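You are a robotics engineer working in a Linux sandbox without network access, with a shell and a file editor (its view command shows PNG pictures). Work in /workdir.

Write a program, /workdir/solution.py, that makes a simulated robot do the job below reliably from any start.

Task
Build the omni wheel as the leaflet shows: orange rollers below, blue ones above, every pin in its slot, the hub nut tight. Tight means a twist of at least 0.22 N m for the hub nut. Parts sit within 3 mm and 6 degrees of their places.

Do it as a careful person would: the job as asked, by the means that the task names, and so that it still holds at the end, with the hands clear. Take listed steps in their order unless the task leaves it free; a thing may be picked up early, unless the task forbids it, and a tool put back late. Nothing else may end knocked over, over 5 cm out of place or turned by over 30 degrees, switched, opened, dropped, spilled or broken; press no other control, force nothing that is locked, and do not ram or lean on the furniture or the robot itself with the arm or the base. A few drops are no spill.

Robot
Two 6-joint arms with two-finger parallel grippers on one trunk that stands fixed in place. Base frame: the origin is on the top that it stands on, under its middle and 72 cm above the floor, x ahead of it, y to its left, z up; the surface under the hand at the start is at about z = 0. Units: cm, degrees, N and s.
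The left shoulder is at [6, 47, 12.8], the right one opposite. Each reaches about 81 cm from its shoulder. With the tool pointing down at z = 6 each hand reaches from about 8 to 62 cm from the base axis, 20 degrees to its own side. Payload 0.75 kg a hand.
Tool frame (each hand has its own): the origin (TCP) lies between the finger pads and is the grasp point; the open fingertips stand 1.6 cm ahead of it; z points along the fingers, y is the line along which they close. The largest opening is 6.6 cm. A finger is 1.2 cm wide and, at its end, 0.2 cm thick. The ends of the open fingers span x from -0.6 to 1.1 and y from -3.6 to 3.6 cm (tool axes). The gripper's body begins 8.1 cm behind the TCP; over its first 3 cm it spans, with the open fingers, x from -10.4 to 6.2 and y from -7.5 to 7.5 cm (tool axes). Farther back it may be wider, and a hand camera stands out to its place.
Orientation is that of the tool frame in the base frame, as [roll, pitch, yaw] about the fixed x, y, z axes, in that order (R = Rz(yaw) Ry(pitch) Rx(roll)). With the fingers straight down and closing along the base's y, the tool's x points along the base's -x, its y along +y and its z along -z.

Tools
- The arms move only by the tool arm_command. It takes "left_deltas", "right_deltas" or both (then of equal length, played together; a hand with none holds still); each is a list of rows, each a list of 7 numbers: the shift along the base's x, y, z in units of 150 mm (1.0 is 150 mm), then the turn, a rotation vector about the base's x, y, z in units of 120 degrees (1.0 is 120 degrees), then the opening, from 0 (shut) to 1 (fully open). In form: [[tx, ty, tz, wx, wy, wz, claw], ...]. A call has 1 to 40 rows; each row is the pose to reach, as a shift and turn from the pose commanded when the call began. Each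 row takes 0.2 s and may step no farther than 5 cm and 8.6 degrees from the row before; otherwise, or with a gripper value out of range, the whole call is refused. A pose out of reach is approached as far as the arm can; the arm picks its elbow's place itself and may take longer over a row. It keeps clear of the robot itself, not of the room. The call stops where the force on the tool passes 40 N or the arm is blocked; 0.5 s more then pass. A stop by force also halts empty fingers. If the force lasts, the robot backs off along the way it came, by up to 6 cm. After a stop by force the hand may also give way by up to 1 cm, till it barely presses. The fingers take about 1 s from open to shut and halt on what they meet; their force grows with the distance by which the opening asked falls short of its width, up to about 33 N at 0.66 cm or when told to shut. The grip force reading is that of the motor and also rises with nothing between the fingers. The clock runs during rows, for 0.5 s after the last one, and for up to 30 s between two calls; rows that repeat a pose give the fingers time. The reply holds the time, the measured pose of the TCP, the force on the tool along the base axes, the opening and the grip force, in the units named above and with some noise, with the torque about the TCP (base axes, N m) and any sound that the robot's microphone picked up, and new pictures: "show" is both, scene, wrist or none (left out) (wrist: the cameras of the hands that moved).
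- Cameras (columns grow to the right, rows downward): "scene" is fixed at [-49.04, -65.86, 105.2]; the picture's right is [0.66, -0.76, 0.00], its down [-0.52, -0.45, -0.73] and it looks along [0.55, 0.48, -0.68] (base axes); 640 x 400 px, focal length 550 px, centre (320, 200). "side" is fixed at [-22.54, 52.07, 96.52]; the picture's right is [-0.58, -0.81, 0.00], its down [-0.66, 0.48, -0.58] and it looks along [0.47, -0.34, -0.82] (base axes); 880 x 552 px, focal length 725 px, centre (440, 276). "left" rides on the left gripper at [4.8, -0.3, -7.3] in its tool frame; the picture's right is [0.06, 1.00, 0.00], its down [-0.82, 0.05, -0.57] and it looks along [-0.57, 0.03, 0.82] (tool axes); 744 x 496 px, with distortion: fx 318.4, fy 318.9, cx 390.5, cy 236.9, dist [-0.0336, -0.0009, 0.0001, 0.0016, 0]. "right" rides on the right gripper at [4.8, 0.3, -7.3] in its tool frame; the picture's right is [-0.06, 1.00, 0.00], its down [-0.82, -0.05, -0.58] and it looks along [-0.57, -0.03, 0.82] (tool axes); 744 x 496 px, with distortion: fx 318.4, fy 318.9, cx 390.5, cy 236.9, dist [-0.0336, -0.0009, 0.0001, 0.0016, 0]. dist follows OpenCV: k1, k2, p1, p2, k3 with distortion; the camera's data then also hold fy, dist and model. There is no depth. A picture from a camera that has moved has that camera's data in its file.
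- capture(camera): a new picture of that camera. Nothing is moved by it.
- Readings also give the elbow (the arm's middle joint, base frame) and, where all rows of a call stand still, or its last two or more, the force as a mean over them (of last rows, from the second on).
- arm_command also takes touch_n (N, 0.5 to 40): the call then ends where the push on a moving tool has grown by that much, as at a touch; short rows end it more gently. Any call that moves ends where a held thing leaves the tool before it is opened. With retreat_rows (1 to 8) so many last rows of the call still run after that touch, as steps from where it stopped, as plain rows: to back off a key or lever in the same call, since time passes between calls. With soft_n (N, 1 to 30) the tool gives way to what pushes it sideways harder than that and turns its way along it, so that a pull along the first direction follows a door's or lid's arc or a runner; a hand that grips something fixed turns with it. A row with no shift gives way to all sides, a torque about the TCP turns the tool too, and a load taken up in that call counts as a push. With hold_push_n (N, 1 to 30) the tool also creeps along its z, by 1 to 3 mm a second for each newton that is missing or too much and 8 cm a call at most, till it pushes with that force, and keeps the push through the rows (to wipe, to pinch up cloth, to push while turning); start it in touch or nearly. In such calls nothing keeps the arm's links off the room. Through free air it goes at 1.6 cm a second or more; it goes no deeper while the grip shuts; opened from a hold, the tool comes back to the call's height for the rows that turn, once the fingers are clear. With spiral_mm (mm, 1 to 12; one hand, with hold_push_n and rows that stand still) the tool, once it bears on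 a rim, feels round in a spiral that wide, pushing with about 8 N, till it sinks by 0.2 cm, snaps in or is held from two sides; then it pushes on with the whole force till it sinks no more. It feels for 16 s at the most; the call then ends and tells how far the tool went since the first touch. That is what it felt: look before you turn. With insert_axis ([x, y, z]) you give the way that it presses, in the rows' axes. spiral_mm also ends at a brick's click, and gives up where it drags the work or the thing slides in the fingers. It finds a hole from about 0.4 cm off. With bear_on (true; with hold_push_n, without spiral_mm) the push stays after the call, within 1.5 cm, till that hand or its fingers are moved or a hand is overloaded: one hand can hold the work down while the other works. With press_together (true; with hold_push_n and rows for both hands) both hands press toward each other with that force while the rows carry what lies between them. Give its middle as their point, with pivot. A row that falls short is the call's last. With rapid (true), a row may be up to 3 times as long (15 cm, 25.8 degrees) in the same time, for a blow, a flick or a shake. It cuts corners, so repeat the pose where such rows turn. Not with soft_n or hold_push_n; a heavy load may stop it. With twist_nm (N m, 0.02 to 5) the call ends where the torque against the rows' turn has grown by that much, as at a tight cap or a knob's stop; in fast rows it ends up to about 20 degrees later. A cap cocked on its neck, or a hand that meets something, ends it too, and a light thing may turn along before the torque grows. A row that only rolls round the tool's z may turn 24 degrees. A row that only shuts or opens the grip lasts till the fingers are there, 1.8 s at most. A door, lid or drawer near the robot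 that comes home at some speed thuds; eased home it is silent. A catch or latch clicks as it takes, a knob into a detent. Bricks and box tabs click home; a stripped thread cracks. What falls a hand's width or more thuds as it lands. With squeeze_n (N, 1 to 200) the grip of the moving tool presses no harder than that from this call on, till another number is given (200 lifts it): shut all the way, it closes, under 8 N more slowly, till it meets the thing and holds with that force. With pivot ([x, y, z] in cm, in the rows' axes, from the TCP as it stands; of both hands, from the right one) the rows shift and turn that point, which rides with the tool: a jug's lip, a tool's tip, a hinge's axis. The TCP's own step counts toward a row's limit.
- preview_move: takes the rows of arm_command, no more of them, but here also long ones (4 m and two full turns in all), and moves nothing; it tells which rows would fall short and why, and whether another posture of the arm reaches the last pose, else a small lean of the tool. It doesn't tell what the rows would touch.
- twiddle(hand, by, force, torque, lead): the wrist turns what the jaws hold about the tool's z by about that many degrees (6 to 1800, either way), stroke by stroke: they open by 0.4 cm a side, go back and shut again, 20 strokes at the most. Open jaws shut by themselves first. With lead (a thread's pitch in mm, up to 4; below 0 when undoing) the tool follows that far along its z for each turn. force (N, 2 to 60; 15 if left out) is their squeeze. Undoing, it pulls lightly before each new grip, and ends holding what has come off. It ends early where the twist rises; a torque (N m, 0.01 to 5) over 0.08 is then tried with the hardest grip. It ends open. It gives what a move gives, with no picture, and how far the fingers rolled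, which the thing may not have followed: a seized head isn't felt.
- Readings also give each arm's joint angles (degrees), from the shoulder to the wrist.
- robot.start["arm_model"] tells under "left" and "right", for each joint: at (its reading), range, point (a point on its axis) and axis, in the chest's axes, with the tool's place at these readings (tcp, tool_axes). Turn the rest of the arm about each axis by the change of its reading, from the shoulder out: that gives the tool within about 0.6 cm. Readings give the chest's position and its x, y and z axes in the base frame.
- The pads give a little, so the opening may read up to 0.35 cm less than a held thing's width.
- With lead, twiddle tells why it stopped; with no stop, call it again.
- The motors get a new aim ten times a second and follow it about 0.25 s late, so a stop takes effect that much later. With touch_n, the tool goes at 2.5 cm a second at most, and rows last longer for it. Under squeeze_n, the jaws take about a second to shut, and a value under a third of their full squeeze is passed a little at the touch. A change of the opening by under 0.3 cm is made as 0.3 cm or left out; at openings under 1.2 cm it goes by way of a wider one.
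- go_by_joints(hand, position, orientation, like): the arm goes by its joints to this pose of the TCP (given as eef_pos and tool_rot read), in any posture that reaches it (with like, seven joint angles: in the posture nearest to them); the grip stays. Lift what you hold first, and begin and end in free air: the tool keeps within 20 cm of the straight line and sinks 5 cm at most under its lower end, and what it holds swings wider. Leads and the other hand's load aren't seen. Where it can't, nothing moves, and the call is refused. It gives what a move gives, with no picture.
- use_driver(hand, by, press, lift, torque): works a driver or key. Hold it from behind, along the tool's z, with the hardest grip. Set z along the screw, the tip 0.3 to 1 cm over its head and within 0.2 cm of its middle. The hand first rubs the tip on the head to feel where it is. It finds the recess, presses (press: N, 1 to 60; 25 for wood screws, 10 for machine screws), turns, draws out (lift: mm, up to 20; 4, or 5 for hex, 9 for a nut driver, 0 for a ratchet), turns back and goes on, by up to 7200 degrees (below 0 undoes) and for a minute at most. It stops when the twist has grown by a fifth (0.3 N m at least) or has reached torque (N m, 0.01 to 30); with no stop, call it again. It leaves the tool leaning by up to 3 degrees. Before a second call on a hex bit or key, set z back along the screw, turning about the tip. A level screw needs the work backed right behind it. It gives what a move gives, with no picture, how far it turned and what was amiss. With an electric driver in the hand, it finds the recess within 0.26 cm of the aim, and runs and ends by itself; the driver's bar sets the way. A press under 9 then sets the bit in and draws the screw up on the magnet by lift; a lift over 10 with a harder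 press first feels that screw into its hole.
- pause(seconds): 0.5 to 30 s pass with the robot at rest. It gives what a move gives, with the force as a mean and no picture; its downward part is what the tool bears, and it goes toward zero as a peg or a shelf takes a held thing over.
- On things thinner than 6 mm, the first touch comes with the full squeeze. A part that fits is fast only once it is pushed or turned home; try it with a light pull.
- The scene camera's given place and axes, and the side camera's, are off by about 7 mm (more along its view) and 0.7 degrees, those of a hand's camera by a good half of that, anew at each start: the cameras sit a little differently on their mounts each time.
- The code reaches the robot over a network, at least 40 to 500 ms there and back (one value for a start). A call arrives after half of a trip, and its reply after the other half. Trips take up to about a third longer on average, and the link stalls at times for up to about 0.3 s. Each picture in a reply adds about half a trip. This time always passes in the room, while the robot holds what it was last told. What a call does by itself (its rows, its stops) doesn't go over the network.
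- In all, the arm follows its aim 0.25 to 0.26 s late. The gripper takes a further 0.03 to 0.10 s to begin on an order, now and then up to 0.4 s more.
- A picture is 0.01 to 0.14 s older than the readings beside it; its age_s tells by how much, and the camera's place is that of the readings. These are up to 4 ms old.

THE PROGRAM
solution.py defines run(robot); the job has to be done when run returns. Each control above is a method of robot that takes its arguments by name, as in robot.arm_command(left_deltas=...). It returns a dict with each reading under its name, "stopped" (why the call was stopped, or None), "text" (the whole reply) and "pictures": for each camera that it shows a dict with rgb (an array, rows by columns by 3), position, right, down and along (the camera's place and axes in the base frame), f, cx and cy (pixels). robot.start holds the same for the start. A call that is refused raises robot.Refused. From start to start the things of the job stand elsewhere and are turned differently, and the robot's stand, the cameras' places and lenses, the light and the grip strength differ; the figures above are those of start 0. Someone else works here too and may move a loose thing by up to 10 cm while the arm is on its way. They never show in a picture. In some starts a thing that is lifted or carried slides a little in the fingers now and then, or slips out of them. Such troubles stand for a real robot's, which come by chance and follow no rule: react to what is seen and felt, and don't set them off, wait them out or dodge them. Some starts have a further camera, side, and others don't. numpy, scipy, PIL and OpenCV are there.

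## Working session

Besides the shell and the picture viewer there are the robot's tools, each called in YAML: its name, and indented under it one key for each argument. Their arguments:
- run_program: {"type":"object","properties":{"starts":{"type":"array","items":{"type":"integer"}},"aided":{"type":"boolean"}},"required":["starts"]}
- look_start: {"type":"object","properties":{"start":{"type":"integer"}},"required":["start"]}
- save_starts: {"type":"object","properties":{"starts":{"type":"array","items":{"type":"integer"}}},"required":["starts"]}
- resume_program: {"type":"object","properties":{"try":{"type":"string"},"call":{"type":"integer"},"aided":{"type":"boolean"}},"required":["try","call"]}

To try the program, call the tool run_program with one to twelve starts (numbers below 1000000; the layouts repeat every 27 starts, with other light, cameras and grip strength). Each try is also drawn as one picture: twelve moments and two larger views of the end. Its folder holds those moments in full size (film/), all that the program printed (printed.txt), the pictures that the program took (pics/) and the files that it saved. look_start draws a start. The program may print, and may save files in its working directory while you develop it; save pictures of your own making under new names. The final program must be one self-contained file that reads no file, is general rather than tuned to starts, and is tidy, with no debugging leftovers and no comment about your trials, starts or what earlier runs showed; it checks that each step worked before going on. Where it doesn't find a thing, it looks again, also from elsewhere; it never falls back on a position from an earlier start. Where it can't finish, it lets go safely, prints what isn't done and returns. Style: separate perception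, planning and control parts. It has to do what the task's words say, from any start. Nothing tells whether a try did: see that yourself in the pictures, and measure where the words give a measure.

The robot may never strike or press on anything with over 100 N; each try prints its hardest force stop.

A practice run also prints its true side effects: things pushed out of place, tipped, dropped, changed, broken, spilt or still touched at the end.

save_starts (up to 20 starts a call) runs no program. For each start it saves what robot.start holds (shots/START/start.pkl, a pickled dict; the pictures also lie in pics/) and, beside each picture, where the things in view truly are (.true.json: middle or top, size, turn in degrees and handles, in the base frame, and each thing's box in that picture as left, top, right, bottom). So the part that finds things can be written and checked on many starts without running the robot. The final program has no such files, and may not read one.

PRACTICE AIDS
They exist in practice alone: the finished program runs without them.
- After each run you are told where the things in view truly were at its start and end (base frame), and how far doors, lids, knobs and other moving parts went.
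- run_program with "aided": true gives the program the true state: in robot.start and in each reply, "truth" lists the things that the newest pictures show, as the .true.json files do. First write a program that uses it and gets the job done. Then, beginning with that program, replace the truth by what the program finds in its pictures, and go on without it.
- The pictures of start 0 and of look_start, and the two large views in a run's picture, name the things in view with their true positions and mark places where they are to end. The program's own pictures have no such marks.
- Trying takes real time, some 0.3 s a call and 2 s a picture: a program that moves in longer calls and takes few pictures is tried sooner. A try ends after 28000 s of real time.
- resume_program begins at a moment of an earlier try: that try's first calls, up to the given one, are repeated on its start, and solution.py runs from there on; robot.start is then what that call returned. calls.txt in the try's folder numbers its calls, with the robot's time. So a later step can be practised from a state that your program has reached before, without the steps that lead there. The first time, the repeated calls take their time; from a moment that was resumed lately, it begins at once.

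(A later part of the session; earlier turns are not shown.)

run_program:
  starts: [9,10,11,13,14,15,16,18]
  aided: true

```text
start 9: the program ran to its end; ended at 1095 s after 457 calls; force stops 0; side effects: none; picture: runs/023_start9/film.png
truly, at the start (base frame, cm): wheel hub middle [18.7, 8.6, 3.9], turned -33.0 degrees; middle plate middle [27.9, 50.3, 2.2], turned -139.0 degrees; cover plate middle [15.2, -27.5, 1.1], turned -93.0 degrees; roller middle [46.9, 27.5, 1.1], turned -158.0 degrees; roller middle [30.8, 21.4, 1.4], turned 113.0 degrees; roller middle [39.5, 26.7, 1.6], turned 180.0 degrees; roller middle [43.7, 44.8, 1.1], turned 164.0 degrees; roller middle [8.6, 33.3, 1.1], turned -122.0 degrees; roller middle [34.0, 38.5, 1.1], turned 0.0 degrees; roller middle [46.2, 0.5, 1.1], turned -129.0 degrees; roller middle [27.5, -31.4, 1.1], turned -162.0 degrees; roller middle [27.9, -25.5, 1.1], turned -2.0 degrees; roller middle [13.1, -6.8, 1.1], turned 62.0 degrees; roller middle [15.8, -16.0, 1.1], turned -179.0 degrees; roller middle [36.7, -22.3, 1.1], turned 87.0 degrees; hub nut middle [37.2, 3.1, 1.0], turned -140.0 degrees
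truly, at the end (base frame, cm): wheel hub middle [19.1, 8.9, 3.9], turned -76.0 degrees; middle plate middle [19.2, 8.8, 3.8], turned 164.0 degrees; cover plate middle [19.1, 8.8, 5.3], turned -16.0 degrees; roller middle [20.5, 3.9, 1.4], turned -165.0 degrees; roller middle [22.9, 12.5, 1.5], turned 134.0 degrees; roller middle [15.5, 5.2, 1.3], turned -46.0 degrees; roller middle [17.9, 13.9, 1.4], turned -166.0 degrees; roller middle [24.1, 7.5, 1.5], turned -106.0 degrees; roller middle [14.2, 10.2, 1.3], turned 74.0 degrees; roller middle [20.6, 13.8, 4.0], turned 164.0 degrees; roller middle [15.6, 12.6, 3.9], turned -136.0 degrees; roller middle [14.1, 7.5, 3.9], turned -76.0 degrees; roller middle [24.1, 10.1, 4.1], turned 104.0 degrees; roller middle [17.7, 3.9, 3.9], turned 164.0 degrees; roller middle [22.8, 5.2, 4.1], turned 44.0 degrees; hub nut middle [19.0, 8.9, 7.1], turned 161.0 degrees
======================================================================================================================================================================================================================================================================================================================================================================================================================================================================================================================================================================================================================================================================================================================================================================================================================================================================================================================================================================================================================================================================================================================================================================================================================================================================================================================================================================================================================================================================================================================================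=============================================================================================================================================================================================================================================================================================================================================================================================================================================================================================================================================================================================================================================================================================================================================================================================================================================================================================================================================================================================================================================================

start 10: the program ran to its end; ended at 1024 s after 466 calls; force stops 0; side effects: none; picture: runs/023_start10/film.png
truly, at the start (base frame, cm): wheel hub middle [33.3, 9.9, 4.0], turned 94.0 degrees; middle plate middle [27.9, 54.8, 2.2], turned 42.0 degrees; cover plate middle [22.9, -35.8, 1.1], turned 136.0 degrees; roller middle [19.2, -3.3, 1.1], turned 72.0 degrees; roller middle [45.3, 20.8, 1.1], turned 100.0 degrees; roller middle [11.9, 19.4, 1.1], turned 14.0 degrees; roller middle [19.5, 12.6, 1.1], turned 6.0 degrees; roller middle [13.9, 27.2, 1.1], turned 169.0 degrees; roller middle [28.9, 39.8, 1.1], turned -93.0 degrees; roller middle [46.9, -1.7, 1.1], turned 36.0 degrees; roller middle [18.2, 3.8, 1.1], turned -29.0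 degrees; roller middle [16.1, -10.1, 1.1], turned -5.0 degrees; roller middle [45.7, 5.4, 1.1], turned -93.0 degrees; roller middle [28.1, -16.5, 1.5], turned -158.0 degrees; roller middle [46.8, 12.4, 1.1], turned -169.0 degrees; hub nut middle [48.8, -17.3, 0.8], turned -59.0 degrees
truly, at the end (base frame, cm): wheel hub middle [33.3, 10.0, 4.0], turned 95.0 degrees; middle plate middle [33.3, 10.1, 3.9], turned 36.0 degrees; cover plate middle [33.3, 10.0, 5.3], turned 36.0 degrees; roller middle [29.1, 7.1, 1.5], turned 126.0 degrees; roller middle [32.8, 15.2, 1.5], turned -175.0 degrees; roller middle [37.5, 13.0, 1.5], turned 125.0 degrees; roller middle [33.8, 4.9, 1.5], turned 5.0 degrees; roller middle [38.0, 7.9, 1.5], turned -114.0 degrees; roller middle [28.6, 12.2, 1.5], turned -115.0 degrees; roller middle [36.3, 5.9, 4.0], turned 35.0 degrees; roller middle [38.4, 10.6, 4.0], turned -84.0 degrees; roller middle [31.2, 5.4, 4.0], turned -24.0 degrees; roller middle [35.4, 14.8, 4.0], turned -24.0 degrees; roller middle [30.3, 14.2, 4.0], turned -144.0 degrees; roller middle [28.2, 9.5, 4.0], turned -84.0 degrees; hub nut middle [33.3, 10.0, 7.2], turned -68.0 degrees
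================================================================================================================================================================================================================================================================================================================================================================================================================================================================================================================================================================================================================================================================================================================================================================================================================================================================================================================================================================================================================================================================================================================================================================================================================================================================================================================================================================================================================================================================================================================================================================================================================================================================================================================================================================================================================================================================================================================================================================================================================================================================================================================================================================================================================================================================================================================================================================================================================================================================================================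===================================================================================================

start 11: the program ran to its end; ended at 1176 s after 523 calls; force stops 0; side effects: none; picture: runs/023_start11/film.png
truly, at the start (base frame, cm): wheel hub middle [31.2, 0.2, 4.0], turned 91.0 degrees; middle plate middle [34.2, 36.6, 2.2], turned -75.0 degrees; cover plate middle [33.3, -50.9, 1.1], turned 35.0 degrees; roller middle [44.8, -1.6, 1.1], turned -40.0 degrees; roller middle [10.1, 6.2, 1.1], turned 160.0 degrees; roller middle [46.0, 11.3, 1.1], turned -164.0 degrees; roller middle [30.3, 23.9, 1.5], turned 10.0 degrees; roller middle [41.0, 22.4, 1.1], turned 86.0 degrees; roller middle [16.3, -3.6, 1.1], turned -74.0 degrees; roller middle [11.8, -14.8, 1.1], turned 5.0 degrees; roller middle [18.1, 8.5, 1.1], turned -158.0 degrees; roller middle [45.9, -23.0, 1.1], turned 45.0 degrees; roller middle [27.1, -10.0, 1.3], turned -131.0 degrees; roller middle [46.5, -15.9, 1.2], turned 46.0 degrees; roller middle [54.0, -44.7, 1.1], turned 96.0 degrees; hub nut middle [61.7, -33.6, 0.8], turned 128.0 degrees
truly, at the end (base frame, cm): wheel hub middle [30.9, 0.6, 4.0], turned 84.0 degrees; middle plate middle [30.8, 0.6, 3.9], turned -95.0 degrees; cover plate middle [30.9, 0.6, 5.3], turned 24.0 degrees; roller middle [26.7, 3.6, 1.5], turned -126.0 degrees; roller middle [31.3, 5.7, 1.5], turned 174.0 degrees; roller middle [26.2, -1.6, 1.5], turned -66.0 degrees; roller middle [30.3, -4.5, 1.5], turned -6.0 degrees; roller middle [35.6, 2.8, 1.5], turned 114.0 degrees; roller middle [35.0, -2.4, 1.5], turned -126.0 degrees; roller middle [33.0, -4.0, 4.0], turned 25.0 degrees; roller middle [33.8, 4.8, 4.0], turned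 144.0 degrees; roller middle [28.7, 5.3, 4.0], turned 24.0 degrees; roller middle [25.7, 1.1, 4.0], turned -96.0 degrees; roller middle [36.0, 0.2, 4.0], turned 85.0 degrees; roller middle [27.9, -3.5, 4.0], turned 144.0 degrees; hub nut middle [30.9, 0.6, 7.2], turned 130.0 degrees
===================================================================================================================================================================================================================================================================================================================================================================================================================================================================================================================================================================================================================================================================================================================================================================================================================================================================================================================================================================================================================================================================================================================================================================================================================================================================================================================================================================================================================================================================================================================================================================================================================================================================================================================================================================================================================================================================================================================================================================================================================================================================================================================================================================================================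================================================================================================================================================================================================================================================================================================================================================================================================

start 13: the program ran to its end; ended at 1033 s after 498 calls; force stops 0; side effects: none; picture: runs/023_start13/film.png
truly, at the start (base frame, cm): wheel hub middle [31.1, -12.1, 4.0], turned -87.0 degrees; middle plate middle [15.5, 24.4, 2.2], turned -87.0 degrees; cover plate middle [25.1, -52.4, 1.1], turned 58.0 degrees; roller middle [46.7, 2.7, 1.1], turned -25.0 degrees; roller middle [12.4, -17.2, 1.1], turned -153.0 degrees; roller middle [49.7, 15.9, 1.1], turned -79.0 degrees; roller middle [15.7, -8.6, 1.1], turned -45.0 degrees; roller middle [11.0, 1.9, 1.1], turned 118.0 degrees; roller middle [42.7, -6.1, 1.2], turned -168.0 degrees; roller middle [37.9, -26.3, 1.5], turned 3.0 degrees; roller middle [19.6, -24.7, 1.1], turned 169.0 degrees; roller middle [8.6, -24.4, 1.1], turned -112.0 degrees; roller middle [46.3, -36.4, 1.1], turned -64.0 degrees; roller middle [39.5, -55.4, 1.1], turned 102.0 degrees; roller middle [26.2, -34.1, 1.8], turned 116.0 degrees; hub nut middle [46.4, -15.7, 0.8], turned -40.0 degrees
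truly, at the end (base frame, cm): wheel hub middle [30.9, -11.9, 4.0], turned -91.0 degrees; middle plate middle [30.9, -11.9, 3.9], turned 29.0 degrees; cover plate middle [30.9, -11.9, 5.3], turned 29.0 degrees; roller middle [26.5, -9.3, 1.5], turned -121.0 degrees; roller middle [35.3, -14.5, 1.5], turned -121.0 degrees; roller middle [31.0, -6.8, 1.5], turned 179.0 degrees; roller middle [30.8, -17.1, 1.5], turned -1.0 degrees; roller middle [35.4, -9.3, 1.5], turned 119.0 degrees; roller middle [26.4, -14.4, 1.5], turned 119.0 degrees; roller middle [33.6, -7.5, 4.0], turned -31.0 degrees; roller middle [28.5, -7.4, 4.0], turned -150.0 degrees; roller middle [33.4, -16.4, 4.0], turned -151.0 degrees; roller middle [25.8, -11.9, 4.0], turned -91.0 degrees; roller middle [36.1, -12.0, 4.0], turned 89.0 degrees; roller middle [28.2, -16.4, 4.0], turned 149.0 degrees; hub nut middle [30.9, -11.9, 7.2], turned -60.0 degrees
===================================================================================================================================================================================================================================================================================================================================================================================================================================================================================================================================================================================================================================================================================================================================================================================================================================================================================================================================================================================================================================================================================================================================================================================================================================================================================================================================================================================================================================================================================================================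================================================================================================================================================================================================================================================================================================================================================================================================================================================================================================================================================================================================================================================================================================================================================================================================================================================================================================================================================================================================================================================================================

start 14: the program ran to its end; ended at 1009 s after 443 calls; force stops 0; side effects: omni nut is still touched; picture: runs/023_start14/film.png
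truly, at the start (base frame, cm): wheel hub middle [31.9, -6.0, 4.0], turned 20.0 degrees; middle plate middle [25.9, 38.6, 2.2], turned 176.0 degrees; cover plate middle [28.5, -45.7, 1.1], turned 16.0 degrees; roller middle [47.0, 10.0, 1.1], turned 99.0 degrees; roller middle [33.9, 6.0, 1.4], turned -91.0 degrees; roller middle [6.7, 8.4, 1.1], turned -163.0 degrees; roller middle [43.6, -10.4, 1.1], turned 119.0 degrees; roller middle [15.6, -2.9, 1.1], turned -177.0 degrees; roller middle [49.8, 23.3, 1.1], turned 26.0 degrees; roller middle [39.3, -19.6, 1.5], turned -137.0 degrees; roller middle [46.8, -3.7, 1.1], turned 90.0 degrees; roller middle [47.9, -30.8, 1.1], turned 9.0 degrees; roller middle [7.9, -14.8, 1.1], turned 117.0 degrees; roller middle [50.1, -49.0, 1.1], turned -48.0 degrees; roller middle [47.1, -21.5, 1.1], turned 4.0 degrees; hub nut middle [62.0, -38.2, 0.8], turned 103.0 degrees
truly, at the end (base frame, cm): wheel hub middle [31.9, -5.9, 4.0], turned 21.0 degrees; middle plate middle [32.0, -5.9, 3.9], turned 142.0 degrees; cover plate middle [32.0, -5.9, 5.3], turned 21.0 degrees; roller middle [27.2, -7.9, 1.5], turned 112.0 degrees; roller middle [27.9, -2.8, 1.5], turned -128.0 degrees; roller middle [31.2, -11.0, 1.5], turned 171.0 degrees; roller middle [36.8, -4.1, 1.5], turned 111.0 degrees; roller middle [35.9, -9.1, 1.5], turned -129.0 degrees; roller middle [32.7, -0.9, 1.5], turned -8.0 degrees; roller middle [28.8, -10.0, 4.0], turned -38.0 degrees; roller middle [30.1, -1.1, 4.0], turned 22.0 degrees; roller middle [26.9, -5.1, 4.0], turned 82.0 degrees; roller middle [35.2, -1.9, 4.0], turned 141.0 degrees; roller middle [37.0, -6.7, 4.0], turned -98.0 degrees; roller middle [33.9, -10.7, 4.0], turned 22.0 degrees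; hub nut middle [26.1, -46.7, 20.5], turned 89.0 degrees
======================================================================================================================================================================================================================================================================================================================================================================================================================================================================================================================================================================================================================================================================================================================================================================================================================================================================================================================================================================================================================================================================================================================================================================================================================================================================================================================================================================================================================================================================================================================================================================================================================================================================================================================================================================================================================================================================================================================================================================================================================================================================================================================================================================================================================================================================================================================================================================================================================================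=============================================================================================================================================================

start 15: the program ran to its end; ended at 1082 s after 499 calls; force stops 0; side effects: none; picture: runs/023_start15/film.png
truly, at the start (base frame, cm): wheel hub middle [32.6, -10.3, 4.0], turned -83.0 degrees; middle plate middle [15.9, 30.5, 2.2], turned -61.0 degrees; cover plate middle [21.6, -56.8, 1.1], turned -68.0 degrees; roller middle [35.7, -0.3, 1.3], turned -172.0 degrees; roller middle [5.7, 14.2, 1.1], turned 41.0 degrees; roller middle [16.9, -3.4, 1.1], turned -73.0 degrees; roller middle [13.1, 9.9, 1.1], turned 13.0 degrees; roller middle [47.6, 21.1, 1.1], turned -116.0 degrees; roller middle [46.0, 5.2, 1.1], turned 7.0 degrees; roller middle [50.6, -39.7, 1.1], turned 159.0 degrees; roller middle [46.3, -17.3, 1.1], turned -161.0 degrees; roller middle [11.4, -10.9, 1.1], turned 35.0 degrees; roller middle [17.1, -31.4, 1.1], turned -139.0 degrees; roller middle [51.3, -53.1, 1.1], turned 87.0 degrees; roller middle [44.3, -26.7, 1.1], turned 160.0 degrees; hub nut middle [35.7, -42.8, 0.8], turned 51.0 degrees
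truly, at the end (base frame, cm): wheel hub middle [32.5, -10.6, 4.0], turned -93.0 degrees; middle plate middle [32.5, -10.6, 3.9], turned 28.0 degrees; cover plate middle [32.5, -10.6, 5.3], turned -92.0 degrees; roller middle [32.3, -15.7, 1.5], turned 177.0 degrees; roller middle [28.2, -7.8, 1.5], turned 57.0 degrees; roller middle [36.9, -13.3, 1.5], turned -122.0 degrees; roller middle [37.1, -8.2, 1.5], turned -63.0 degrees; roller middle [27.9, -13.0, 1.5], turned -63.0 degrees; roller middle [32.7, -5.4, 1.5], turned -2.0 degrees; roller middle [37.7, -10.7, 4.0], turned 88.0 degrees; roller middle [35.0, -15.1, 4.0], turned -152.0 degrees; roller middle [30.1, -6.0, 4.0], turned 28.0 degrees; roller middle [29.8, -15.0, 4.0], turned 148.0 degrees; roller middle [35.2, -6.2, 4.0], turned 148.0 degrees; roller middle [27.4, -10.4, 4.0], turned 87.0 degrees; hub nut middle [32.5, -10.6, 7.2], turned 32.0 degrees
========================================================================================================================================================================================================================================================================================================================================================================================================================================================================================================================================================================================================================================================================================================================================================================================================================================================================================================================================================================================================================================================================================================================================================================================================================================================================================================================================================================================================================================================================================================================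===========================================================================================================================================================================================================================================================================================================================================================================================================================================================================================================================================================================================================================================================================================================================================================================================================================================================================================================================================================================================================================================================================

start 16: the program ran to its end; ended at 1218 s after 531 calls; force stops 0; side effects: none; picture: runs/023_start16/film.png
truly, at the start (base frame, cm): wheel hub middle [39.0, -3.0, 4.0], turned -105.0 degrees; middle plate middle [33.2, 45.4, 2.2], turned 116.0 degrees; cover plate middle [23.8, -41.5, 1.1], turned 180.0 degrees; roller middle [14.9, 4.4, 1.1], turned 64.0 degrees; roller middle [45.7, 15.0, 1.1], turned -165.0 degrees; roller middle [17.9, 23.2, 1.1], turned -42.0 degrees; roller middle [20.9, 31.3, 1.1], turned 179.0 degrees; roller middle [43.0, 33.1, 1.1], turned 146.0 degrees; roller middle [26.1, 2.0, 1.3], turned -172.0 degrees; roller middle [58.1, -24.3, 1.1], turned 42.0 degrees; roller middle [45.5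, -20.0, 1.1], turned -124.0 degrees; roller middle [15.5, -28.5, 1.1], turned -111.0 degrees; roller middle [32.4, -27.1, 1.6], turned 43.0 degrees; roller middle [45.1, -26.7, 1.1], turned 92.0 degrees; roller middle [7.8, -11.4, 1.1], turned -150.0 degrees; hub nut middle [47.7, -33.8, 0.8], turned -145.0 degrees
truly, at the end (base frame, cm): wheel hub middle [38.8, -3.4, 4.0], turned -130.0 degrees; middle plate middle [38.8, -3.4, 3.9], turned -11.0 degrees; cover plate middle [38.8, -3.4, 5.3], turned 109.0 degrees; roller middle [40.5, -8.3, 1.5], turned 20.0 degrees; roller middle [43.9, -4.3, 1.5], turned 80.0 degrees; roller middle [33.7, -2.5, 1.5], turned -100.0 degrees; roller middle [42.2, 0.6, 1.5], turned 140.0 degrees; roller middle [37.0, 1.5, 1.5], turned -160.0 degrees; roller middle [35.4, -7.3, 1.5], turned 140.0 degrees; roller middle [33.9, -5.1, 4.0], turned -71.0 degrees; roller middle [43.7, -1.8, 4.0], turned 109.0 degrees; roller middle [37.8, -8.5, 4.0], turned 169.0 degrees; roller middle [42.7, -6.8, 4.0], turned 49.0 degrees; roller middle [39.7, 1.7, 4.0], turned -11.0 degrees; roller middle [34.8, 0.0, 4.0], turned -132.0 degrees; hub nut middle [38.8, -3.4, 7.2], turned 165.0 degrees
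================================================================================================================================================================================================================================================================================================================================================================================================================================================================================================================================================================================================================================================================================================================================================================================================================================================================================================================================================================================================================================================================================================================================================================================================================================================================================================================================================================================================================================================================================================================================================================================================================================================================================================================================================================================================================================================================================================================================================================================================================================================================================================================================================================================================================================================================================================================================================================================================================================================================================================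===================================================================================================

start 18: the program ran to its end; ended at 993 s after 439 calls; force stops 0; side effects: none; picture: runs/023_start18/film.png
truly, at the start (base frame, cm): wheel hub middle [31.1, -2.6, 4.0], turned -90.0 degrees; middle plate middle [24.2, 41.3, 2.2], turned 11.0 degrees; cover plate middle [25.0, -42.9, 1.1], turned -145.0 degrees; roller middle [36.0, 39.0, 1.1], turned 63.0 degrees; roller middle [43.4, 7.2, 1.1], turned -47.0 degrees; roller middle [19.7, 0.9, 1.1], turned 19.0 degrees; roller middle [43.4, 31.0, 1.1], turned -105.0 degrees; roller middle [45.9, -1.1, 1.1], turned 143.0 degrees; roller middle [6.4, 8.4, 1.1], turned 156.0 degrees; roller middle [23.3, -15.0, 1.4], turned 180.0 degrees; roller middle [43.0, -24.7, 1.1], turned -71.0 degrees; roller middle [16.3, -20.8, 1.1], turned -77.0 degrees; roller middle [58.0, -25.9, 1.1], turned 127.0 degrees; roller middle [46.5, -13.0, 1.1], turned -12.0 degrees; roller middle [51.5, -19.5, 1.1], turned -53.0 degrees; hub nut middle [41.0, -33.1, 0.8], turned -34.0 degrees
truly, at the end (base frame, cm): wheel hub middle [30.8, -2.7, 4.0], turned -98.0 degrees; middle plate middle [30.8, -2.8, 3.9], turned 81.0 degrees; cover plate middle [30.8, -2.8, 5.3], turned -159.0 degrees; roller middle [26.7, 0.4, 1.5], turned 52.0 degrees; roller middle [31.5, 2.4, 1.5], turned -8.0 degrees; roller middle [34.8, -5.9, 1.5], turned 52.0 degrees; roller middle [35.5, -0.8, 1.5], turned -69.0 degrees; roller middle [30.0, -7.8, 1.5], turned 172.0 degrees; roller middle [26.0, -4.7, 1.5], turned 112.0 degrees; roller middle [25.7, -2.0, 4.0], turned 82.0 degrees; roller middle [35.8, -3.5, 4.0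], turned -99.0 degrees; roller middle [32.6, -7.5, 4.0], turned -159.0 degrees; roller middle [27.5, -6.7, 4.0], turned 141.0 degrees; roller middle [34.0, 1.2, 4.0], turned -39.0 degrees; roller middle [28.9, 2.0, 4.0], turned 21.0 degrees; hub nut middle [30.8, -2.7, 7.2], turned -50.0 degrees
======================================================================================================================================================================================================================================================================================================================================================================================================================================================================================================================================================================================================================================================================================================================================================================================================================================================================================================================================================================================================================================================================================================================================================================================================================================================================================================================================================================================================================================================================================================================================================================================================================================================================================================================================================================================================================================================================================================================================================================================================================================================================================================================================================================================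=============================================================================================================================================================================================================================================================================================================================================================================================================
```

```bash
cd /workdir && dev/brief.sh 023 | sed -E 's/ <\[[0-9 ]+\] DROP [a-z]+ [a-z]+ call ([0-9]) row [0-9]+ of [0-9]+ at [^>]*>/D\1/g; s/ <\[[0-9 ]+\] ![a-z]+ [a-z]+ slipped> /!/g; s/\+{6}/+6/g'
```

```text
023_start10  <[31 81] scene {'hub': 1, 'mid': 1, 'cov': 1, 'ora': 6, 'blu': 6, 'rac': 4, >  | 31:ora[19, -3]r c1 D0 !~s | 43:ora[19, -3]l c1 hd+ | 59:ora[45, 21]l c1 hd+ | 75:ora[12, 19]l c1 hd+ | 90:ora[20, 13]l c2 hd+ | 105:ora[29, 39]l c1 hd+ | 121:ora[14, 27]l c2 hhd+ | 140:mid[28, 55]l c0 +6 <[144 330] !middle plate moved> s | 147:mid[33, 59]l c0 +6D0 !s | 159:mid[33, 59]l c2 +6D3 !+ | 178:blu[18, 4]l c1 hd+ | 193:blu[46, 5]l c1 hd+ | 208:blu[47, 12]l c1 D2 !+++ | 223:blu[16, -10]r c2 hd+ | 239:blu[47, -2]r c8 hd+ | 257:blu[28, -16]r c20 relay  | 268:blu[17, 3]l c1 D1 !+6 | 282:cov[23, -36]r c8 +6D1 !s | 303:cov[19, 8]l c0 +6 <[311 731] !there is no clear way> D2  | 317:cov[8, 15]l c0 +6hgg+ | 338:hub[49, -17]r c12 relay D1 !s | 351:hub[49, -17]r c15 relay  | 362:hub[20, -6]l c3 D1 !~ | 374:hub[27, 0]l c7 hg+t+tt+tt+tt+tt+tttttttT0.07+tttttttT0.26T0.32T0.37T0.44+ <Done: wheel is built and its nut is tight.>  <real 1672> 
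023_start11  <[31 83] scene {'hub': 1, 'mid': 1, 'cov': 1, 'ora': 6, 'blu': 6, 'rac': 4, >  | 31:ora[41, 22]l c1 D1 !+ | 45:ora[16, -3]r c1 hd+ | 64:ora[46, 11]l c1 hd+ | 81:ora[44, -2]r c2 D1 !~+6 | 99:ora[10, 6]r c10 D1 !+6+++sss | 125:ora[47, 1]r c7 hd+ | 147:ora[30, 24]l c18 relay  | 158:ora[17, -6]r c1 hd+sssss | 187:ora[14, -1]l c4 hd+ | 204:mid[34, 37]l c0 +6hgg+ | 222:blu[12, -15]r c1 hd+ | 240:blu[53, -45]r c1 D0 !s | 250:blu[27, -10]r c1 hd+ | 267:blu[18, 8]l c1 hd+ | 284:blu[53, -45]r c2 D1 !++++ | 301:blu[46, -23]r c5 hd+ | 316:blu[46, -16]r c7 D2 !~+6 | 335:blu[36, 0]l c9 relay ~ | 349:blu[14, -6]l c3 hd+ | 365:cov[33, -51]r c0 ~+6 <[371 878] !cover plate moved> s | 374:cov[38, -44]r c0 +6hgg+ | 392:hub[61, -34]r c3  <[392 927] !there is no clear way>  | 393:hub[61, -34]r c6  <[399 953] !there is no clear way> D2 !~s | 407:hub[47, -32]r c3 D1 !s | 418:hub[47, -32]r c6 hg+t+tt+tt+tt+tt+tttttttT0.06+tttttttT0.02+ttT0.5+ <Done: wheel is built and its nut is tight.>  <real 1992> 
023_start13 s <[33 112] scene {'hub': 1, 'mid': 1, 'cov': 1, 'ora': 6, 'blu': 6, 'rac': 4,>  | 33:ora[43, -6]r c1 D1 !~ | 46:ora[12, -17]r c1 hd+ | 62:ora[16, -8]r c1 hd+ | 79:ora[49, 16]l c2 D1 !~s | 93:ora[42, 9]l c1 hd+ | 110:ora[46, 3]l c4 D0 !~s | 122:ora[44, -9]r c1 hd+ | 140:ora[47, 3]l c5 hd+ | 157:ora[11, 2]r c7 hd+ | 176:mid[15, 25]l c11 +6D2 !~+ | 197:mid[36, -9]r c10 relay  | 208:mid[14, -3]r c0 +6hgg+ | 226:blu[9, -24]r c1 hd+ | 242:blu[46, -36]r c1 hd+ | 258:blu[20, -25]r c1 hd+ | 273:blu[39, -55]r c1 hd+ | 289:blu[38, -26]r c9  <[295 643] !fingers didn't get hold of blue roller>  | 296:blu[26, -34]r c12 hd+ | 314:blu[38, -24]r c2  <[320 695] !fingers didn't get hold of blue roller>  | 321:blu[38, -24]r c5  <[328 712] !fingers didn't get hold of blue roller>  | 329:blu[38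, -24]r c7  <[336 729] !fingers didn't get hold of blue roller>  | 337:blu[38, -24]r c10  <[344 746] !fingers didn't get hold of blue roller>  | 345:blu[38, -24]r c11  <[352 764] !fingers didn't get hold of blue roller>  | 355:blu[38, -25]r c23 relay D2  | 367:blu[17, 0]r c1 D2 !~+6 | 385:cov[25, -52]r c1 +6hgg+ | 405:hub[46, -16]r c3 D2 !+t+tt+tt+tt+tt+tt+tttttttT0.11+ttttT0.41T0.47+ <Done: wheel is built and its nut is tight.>  <real 1713> 
023_start14  <[31 82] scene {'hub': 1, 'mid': 1, 'cov': 1, 'ora': 6, 'blu': 6, 'rac': 4, >  | 31:ora[16, -3]r c1 hd+ | 47:ora[34, 6]l c1 hd+ | 65:ora[50, 23]l c1 D1 !s | 76:ora[48, 25]l c1 hd+ | 93:ora[44, -11]r c2 D1 !++++ | 109:ora[47, 10]l c4 D1 !~+++++ | 127:ora[29, 1]l c12 relay  | 139:ora[20, 3]r c1 hd+ | 157:ora[7, 8]r c10 hd+ | 173:mid[26, 38]l c4 +6D1 !s | 186:mid[27, 24]l c4 +6D1 !s | 199:mid[22, 17]l c3 +6hgg+ | 219:blu[50, -49]r c1 hd+ | 237:blu[8, -15]r c2 D2 h <[250 579] STOPPED arm_command stopped in row 9 (right hand): held thing lef> !++ | 255:blu[29, -10]r c10 relay D1 !s | 268:blu[20, 9]l c1 hd+ | 283:blu[47, -22]r c2 hd+ | 300:blu[47, -4]r c4 ~hd+ | 318:blu[48, -31]r c4 D2 !+++++ | 334:blu[27, -5]r c11 relay  | 345:blu[17, 0]r c1 hd+ | 363:blu[40, -20]r B24 relay  | 375:blu[17, 0]r c1 hd+ | 393:cov[29, -46]r c0 +6D1 !~s | 407:cov[36, -35]r c1 +6D2 !+ | 424:hub[62, -38]r c3  <[424 946] !there is no clear way>  | 425:hub[62, -38]r c6  <[425 956] !there is no clear way>  | 425:hub[62, -38]r c9  <[425 956] !there is no clear way>  | 425:hub[62, -38]r c12  <[425 956] !there is no clear way>  | 425:hub[62, -38]r c15  <[425 956] !there is no clear way>  | 427:hub[62, -39]r B19 relay  <[435 1000] !there is no clear way>  <[436 1000] !there is no clear way>  <[437 1000] !there is no clear way>  <[438 1000] !there is no clear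 way>  <[439 1000] !there is no clear way>  <[440 1000] !there is no clear way>  <[441 1000] !there is no clear way>  <Not done, as there is no clear way: fitting hub nut, tightening nut.>  <real 1346> 
023_start15  <[30 74] scene {'hub': 1, 'mid': 1, 'cov': 1, 'ora': 6, 'blu': 6, 'rac': 4, >  | 30:ora[17, -3]r c1 hD3 d+ | 47:ora[35, 0]r c1 ~hd+ | 64:ora[47, 22]l c1 D1 !~+6sss | 90:ora[13, 10]r c2 D1 !~s | 103:ora[5, 15]l c2  <[105 266] !orange roller moved> s | 108:ora[13, 20]l c1 hd+ | 125:ora[13, 10]r c2 hd+ | 142:ora[46, 6]l c2 hd+ | 159:ora[7, 9]r c11 hd+ | 176:mid[15, 31]l c10 +6D2 !~ss+ | 204:mid[41, -4]r c10 relay  | 216:mid[14, 3]r c0 +6D3 !+ | 235:blu[11, -10]r c1 hd+ | 252:blu[51, -52]r c2 hd+ | 270:blu[44, -26]r c1 hd+ | 285:blu[17, -31]r c3 D1 !s | 296:blu[50, -39]r c3 hd+ | 313:blu[18, -29]r c2 D2 !~+++++ | 329:blu[46, -17]r c3 hhd+ | 349:cov[22, -56]r c2 +6D3 !+ | 367:cov[32, -10]r c9 relay  | 378:cov[11, 9]r c0 +6hgg+ | 398:hub[36, -42]r c3 D2 !+t+tt+tt+tt+tt+tttttttT0.07+tttttttT0.11+ttttT0.55+ <Done: wheel is built and its nut is tight.>  <real 1759> 
023_start16  <[31 83] scene {'hub': 1, 'mid': 1, 'cov': 1, 'ora': 6, 'blu': 6, 'rac': 4, >  | 31:ora[43, 33]l c1 hd+ | 49:ora[26, 2]r c1 hhd+ | 68:ora[21, 31]l c2 hd+ | 84:ora[18, 23]l c2 hd+ | 101:ora[15, 4]r c2 ~hd+ | 119:ora[45, 15]l c8 D1 !~+++++ | 137:ora[46, 4]l B22 relay  | 148:ora[23, -3]l c8 hd+ | 166:mid[33, 46]l c5 +6D1 ! | 183:mid[26, -7]r c1 +6hgg+ | 201:blu[45, -27]r c1 D1 !+ | 214:blu[34, -2]l c13 relay  | 228:blu[8, -12]r c1 D1 !+ | 242:blu[23, -3]l c1 hd+ | 260:blu[16, -29]r c2 hd+ | 278:blu[46, -20]r c4 D1 !~+++ | 290:blu[58, -24]r c13 hd+ | 311:blu[46, -9]r B20 relay  | 324:blu[23, -3]l c3 hhd+ | 350:blu[33, -27]r B21 relay  | 362:blu[20, -3]r c4 hd+ | 378:cov[24, -42]r c2 +6~D3 !+ | 397:hub[48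, -34]r c3 D1 !~s | 409:hub[48, -34]r c6 D2 !~+tt+tt+tt+tt+tt+tttttttT0.06+tttttttT0.09+ttttT0.32T0.15T0.54+tT0.34T0.35T0.58 <[530 1212] #197 refind cover sup 0.65 n 500 moved [ -0.18 -0.03 0.04 -0.09 > + <Done: wheel is built and its nut is tight.>  <real 2089> 
023_start18  <[31 79] scene {'hub': 1, 'mid': 1, 'cov': 1, 'ora': 6, 'blu': 6, 'rac': 4, >  | 31:ora[44, 7]l c1 hd+ | 46:ora[20, 1]r c1 hd+ | 62:ora[44, 30]l c1 D1 !~++ | 76:ora[36, 38]l c1 hd+ | 93:ora[46, -1]r c4 D1 !++++ | 108:ora[7, 8]l c8 D1 !+++++ | 125:ora[38, 3]r c17 hd+ | 143:mid[25, 41]l c2 +6D1 !~ | 161:mid[21, 6]r c0 +6D3 !~+ | 180:blu[47, -13]r c1 D1 !~ | 194:blu[17, -21]r c1 D2 !~+ | 210:blu[58, -26]r c2 D0 !s | 220:blu[43, -25]r c2 hd+ | 238:blu[58, -26]r c2 hd+ | 255:blu[52, -20]r c4 hd+ | 270:blu[24, -15]r c9 hd+ | 291:blu[33, -11]r B32 relay  | 303:blu[20, 9]l c1 hd+ | 321:cov[25, -43]r c2 +6hgg+ | 341:hub[41, -33]r c3 D2 !~+t+tt+tt+tt+tt+tt+tttttttT0.11+ttttT0.32T0.33T0.3T0.44+ <Done: wheel is built and its nut is tight.>  <real 1606> 
023_start9  <[31 85] scene {'hub': 1, 'mid': 1, 'cov': 1, 'ora': 6, 'blu': 6, 'rac': 4, >  | 31:ora[44, 45]l c1 hD3 d+ | 48:ora[47, 28]l c2 ~hd+ | 66:ora[31, 22]l c2 hd+ | 86:ora[9, 33]l c18 hd+ | 105:ora[34, 39]l c17 relay  | 116:ora[35, 12]l c1 D1 !~+6++ | 131:ora[32, 4]l c1 D1 !++++ | 144:ora[39, 27]l c18 relay  | 155:ora[35, 12]l c4 hhd+ | 177:ora[21, -2]r c7 hd+ | 193:mid[28, 51]l c0 +6D3 !~+ | 213:blu[16, -16]r c1 D2 !~+ | 232:blu[13, -7]l c1 hd+ | 247:blu[28, -25]r c2 hd+ | 264:blu[28, -31]r c2 hd+ | 281:blu[37, -22]r c4 hd+ | 296:blu[46, 1]l c5 hd+ | 316:cov[16, -27]r c2 +6D1 ! | 332:cov[24, -7]l c1 +6hhhgg+ | 356:hub[37, 3]l c3 hg+t+tt+tt+tt+tt+tttttttT0.08+tttttttT0.28T0.28T0.33T0.39+tT0.39T0.48 <[456 1089] #193 refind cover sup 0.83 n 453 moved [ 0.56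 -0.03 0.02 0.38 0.> + <Done: wheel is built and its nut is tight.>  <real 1861> 
```

```bash
cd /workdir && wc -l src/*.py && cat dev/build.sh && cat src/50_plan.py
```

```text
   15 src/00_head.py
   93 src/10_geometry.py
   70 src/15_arm.py
  249 src/20_shapes.py
  172 src/30_vision.py
  142 src/32_find.py
   78 src/35_calib.py
  144 src/40_scene.py
   90 src/50_plan.py
  284 src/55_grasp.py
  165 src/60_hand.py
  210 src/70_crew.py
  193 src/80_build.py
   82 src/82_nut.py
  110 src/85_job.py
   12 src/90_main.py
 2109 total
#!/bin/bash
# usage: build.sh [dev files, comma separated] -> solution.py ; without any: the final program
cd /workdir
python3 - "$1" <<'PY'
import glob,sys
dev=sys.argv[1]
files=sorted(glob.glob('src/[0-9]*.py'))+(['dev/dbg.py']+[d for d in dev.split(',') if d!='-'] if dev else [])
text='\n\n\n'.join(open(f).read().strip('\n') for f in files)+'\n'
if not dev: text=''.join(l for l in text.splitlines(True) if not l.rstrip().endswith('#DBG'))
open('solution.py','w').write(text)
PY
python3 -c "import ast;ast.parse(open('/workdir/solution.py').read())"
# ============================================================================
# Planning, part 1: clearance and routes
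# ============================================================================

def robot_fixtures(arms):
    """The camera mast and the arms' bases, with the room that the robot keeps round them."""
    mast, base = Shape(), Shape()
    mast.add_round([(0, 6.2), (4, 6.2), (12, 5)])
    mast.add_round([(0, 4.0), (53, 4.0)], shift(0, 0, 7) @ turn("y", -17.7))
    base.add_round([(0, 11), (4, 11), (24, 9)])
    return [Thing("mast", np.eye(4), mast)] + [Thing("base", shift(*arm.shoulder[:2], 0), base) for arm in arms]


@functools.cache
def gripper_balls(opening):
    """Balls (x, y, z, radius) in the tool frame that outline the fingers, the body, the camera and the wrist."""
    balls = []
    for back in (0, 0.3, 0.6, 1.0, 1.5, 2.1, 2.8, 3.6, 4.4, 5.2, 6.1, 7.1):
        for x in np.linspace(-0.2 - 0.37 * back, 0.87 + 0.23 * back, 3 + int(back / 1.5)):
            for y in np.linspace(0.08 * back, 0.2 + 0.33 * back + 0.2 * max(back - 5.2, 0), 2 + int(back / 3)):
                balls += [(x, side * (opening / 2 + y), 1.62 - back, 0.07 * back) for side in (-1, 1)]
    balls += [(x, y, -7.2, 1.2) for x in (-2, 0, 2) for y in np.linspace(-1, 1, 9) * (opening / 2 + 3.5)]
    balls += [(x, y, -9.3, 1.9) for x in np.linspace(-9.2, 5, 8) for y in np.linspace(-6.3, 6.3, 7)]
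    balls += [(5.6, y, -8, 2.6) for y in (-1, 1)] + [(0, 0, z, 5) for z in (-14, -17, -20)]
    return np.array(balls)


class Planner:
    """Works out where the hands may go among the things of the scene."""

    def __init__(self, arms, scene):
        self.arms, self.scene, self.fixtures = arms, scene, robot_fixtures(arms)

    def clearance(self, arm, q, opening, load=None, ignore=(), limit=3.0):
        """Least distance from the arm and its load (a thing placed in the tool frame) to anything else."""
        frames = chain(arm.root, q + arm.zeros)
        balls = gripper_balls(round(opening, 1))
        if load:
            balls = np.vstack([balls, np.c_[apply(load.T, load.shape.corners), np.zeros(len(load.shape.corners))]])
        forearm = np.linspace(frames[2][:3, 3], frames[4][:3, 3], 8)
        points, radii = np.vstack([apply(frames[6], balls[:, :3]), forearm]), np.r_[balls[:, 3], [4.5] * 8]
        least = min(limit, (points[:, 2] - radii).min())
        for thing in self.fixtures + self.scene.things:
            near = np.linalg.norm(points - thing.T[:3, 3], axis=1) < thing.shape.radius + radii + least
            if near.any() and thing not in ignore:
                least = min(least, (thing.shape.distances(apply(inv(thing.T), points[near])) - radii[near]).min())
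        return least

    def route(self, arm, start, goal, opening, load=None):
        """Joint angles to pass through on a clear way to the goal, or None."""
        ends = [(arm.tool(q), self.clearance(arm, q, opening, load)) for q in (start, goal)]

        def is_clear(a, b):
            travel = jacobian(chain(arm.root, (a + b) / 2)) @ (b - a)
            for q in np.linspace(a, b, 2 + int(norm(travel[:3]) / 1.5 + norm(travel[3:]) / 8))[1:]:
                needed = min(2.5, *[room - 0.15 + 0.2 * norm(arm.tool(q)[:3, 3] - T[:3, 3]) for T, room in ends])
                if self.clearance(arm, q, opening, load) < needed:
                    return False
            return True

        for vias in self.detours(arm, start, goal):
            if all(is_clear(a, b) for a, b in zip([start, *vias], [*vias, goal])):
                return [*vias, goal]
        return None

    @staticmethod
    def detours(arm, start, goal):
        """Ever higher and wider ways round."""
        def aside(q, height, inward=0.0):
            T = arm.tool(q)
            way = unit((arm.shoulder - T[:3, 3]) * (1, 1, 0))
            for pull in (0, 2, 4, 7, 11, -3, -7):
                moved = arm.joints(shift(way * (inward + pull) + (0, 0, max(height - T[2, 3], 0))) @ T)
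                if moved is not None and abs(moved[5] - q[5]) < 90:
                    return moved
            return q

        yield []
        middle = (start + goal) / 2
        for height in (10, 13, 17, 22, 28):
            yield [aside(middle, height)]
            yield [aside(start, height), aside(goal, height)]
            for inward in (6, -6, 12):
                yield [aside(start, height), aside(middle, height, inward), aside(goal, height)]
                yield [aside(start, height, inward), aside(goal, height, inward)]
        rng = np.random.default_rng(0)
        for _ in range(150):
            height = rng.uniform(10, 28)
            wandering = np.clip(middle + rng.normal(size=6) * (20, 10, 15, 10, 10, 60), JOINT_LOW, JOINT_HIGH)
            yield [aside(q, height, rng.normal(0, 4)) for q in (start, wandering, goal)]
```

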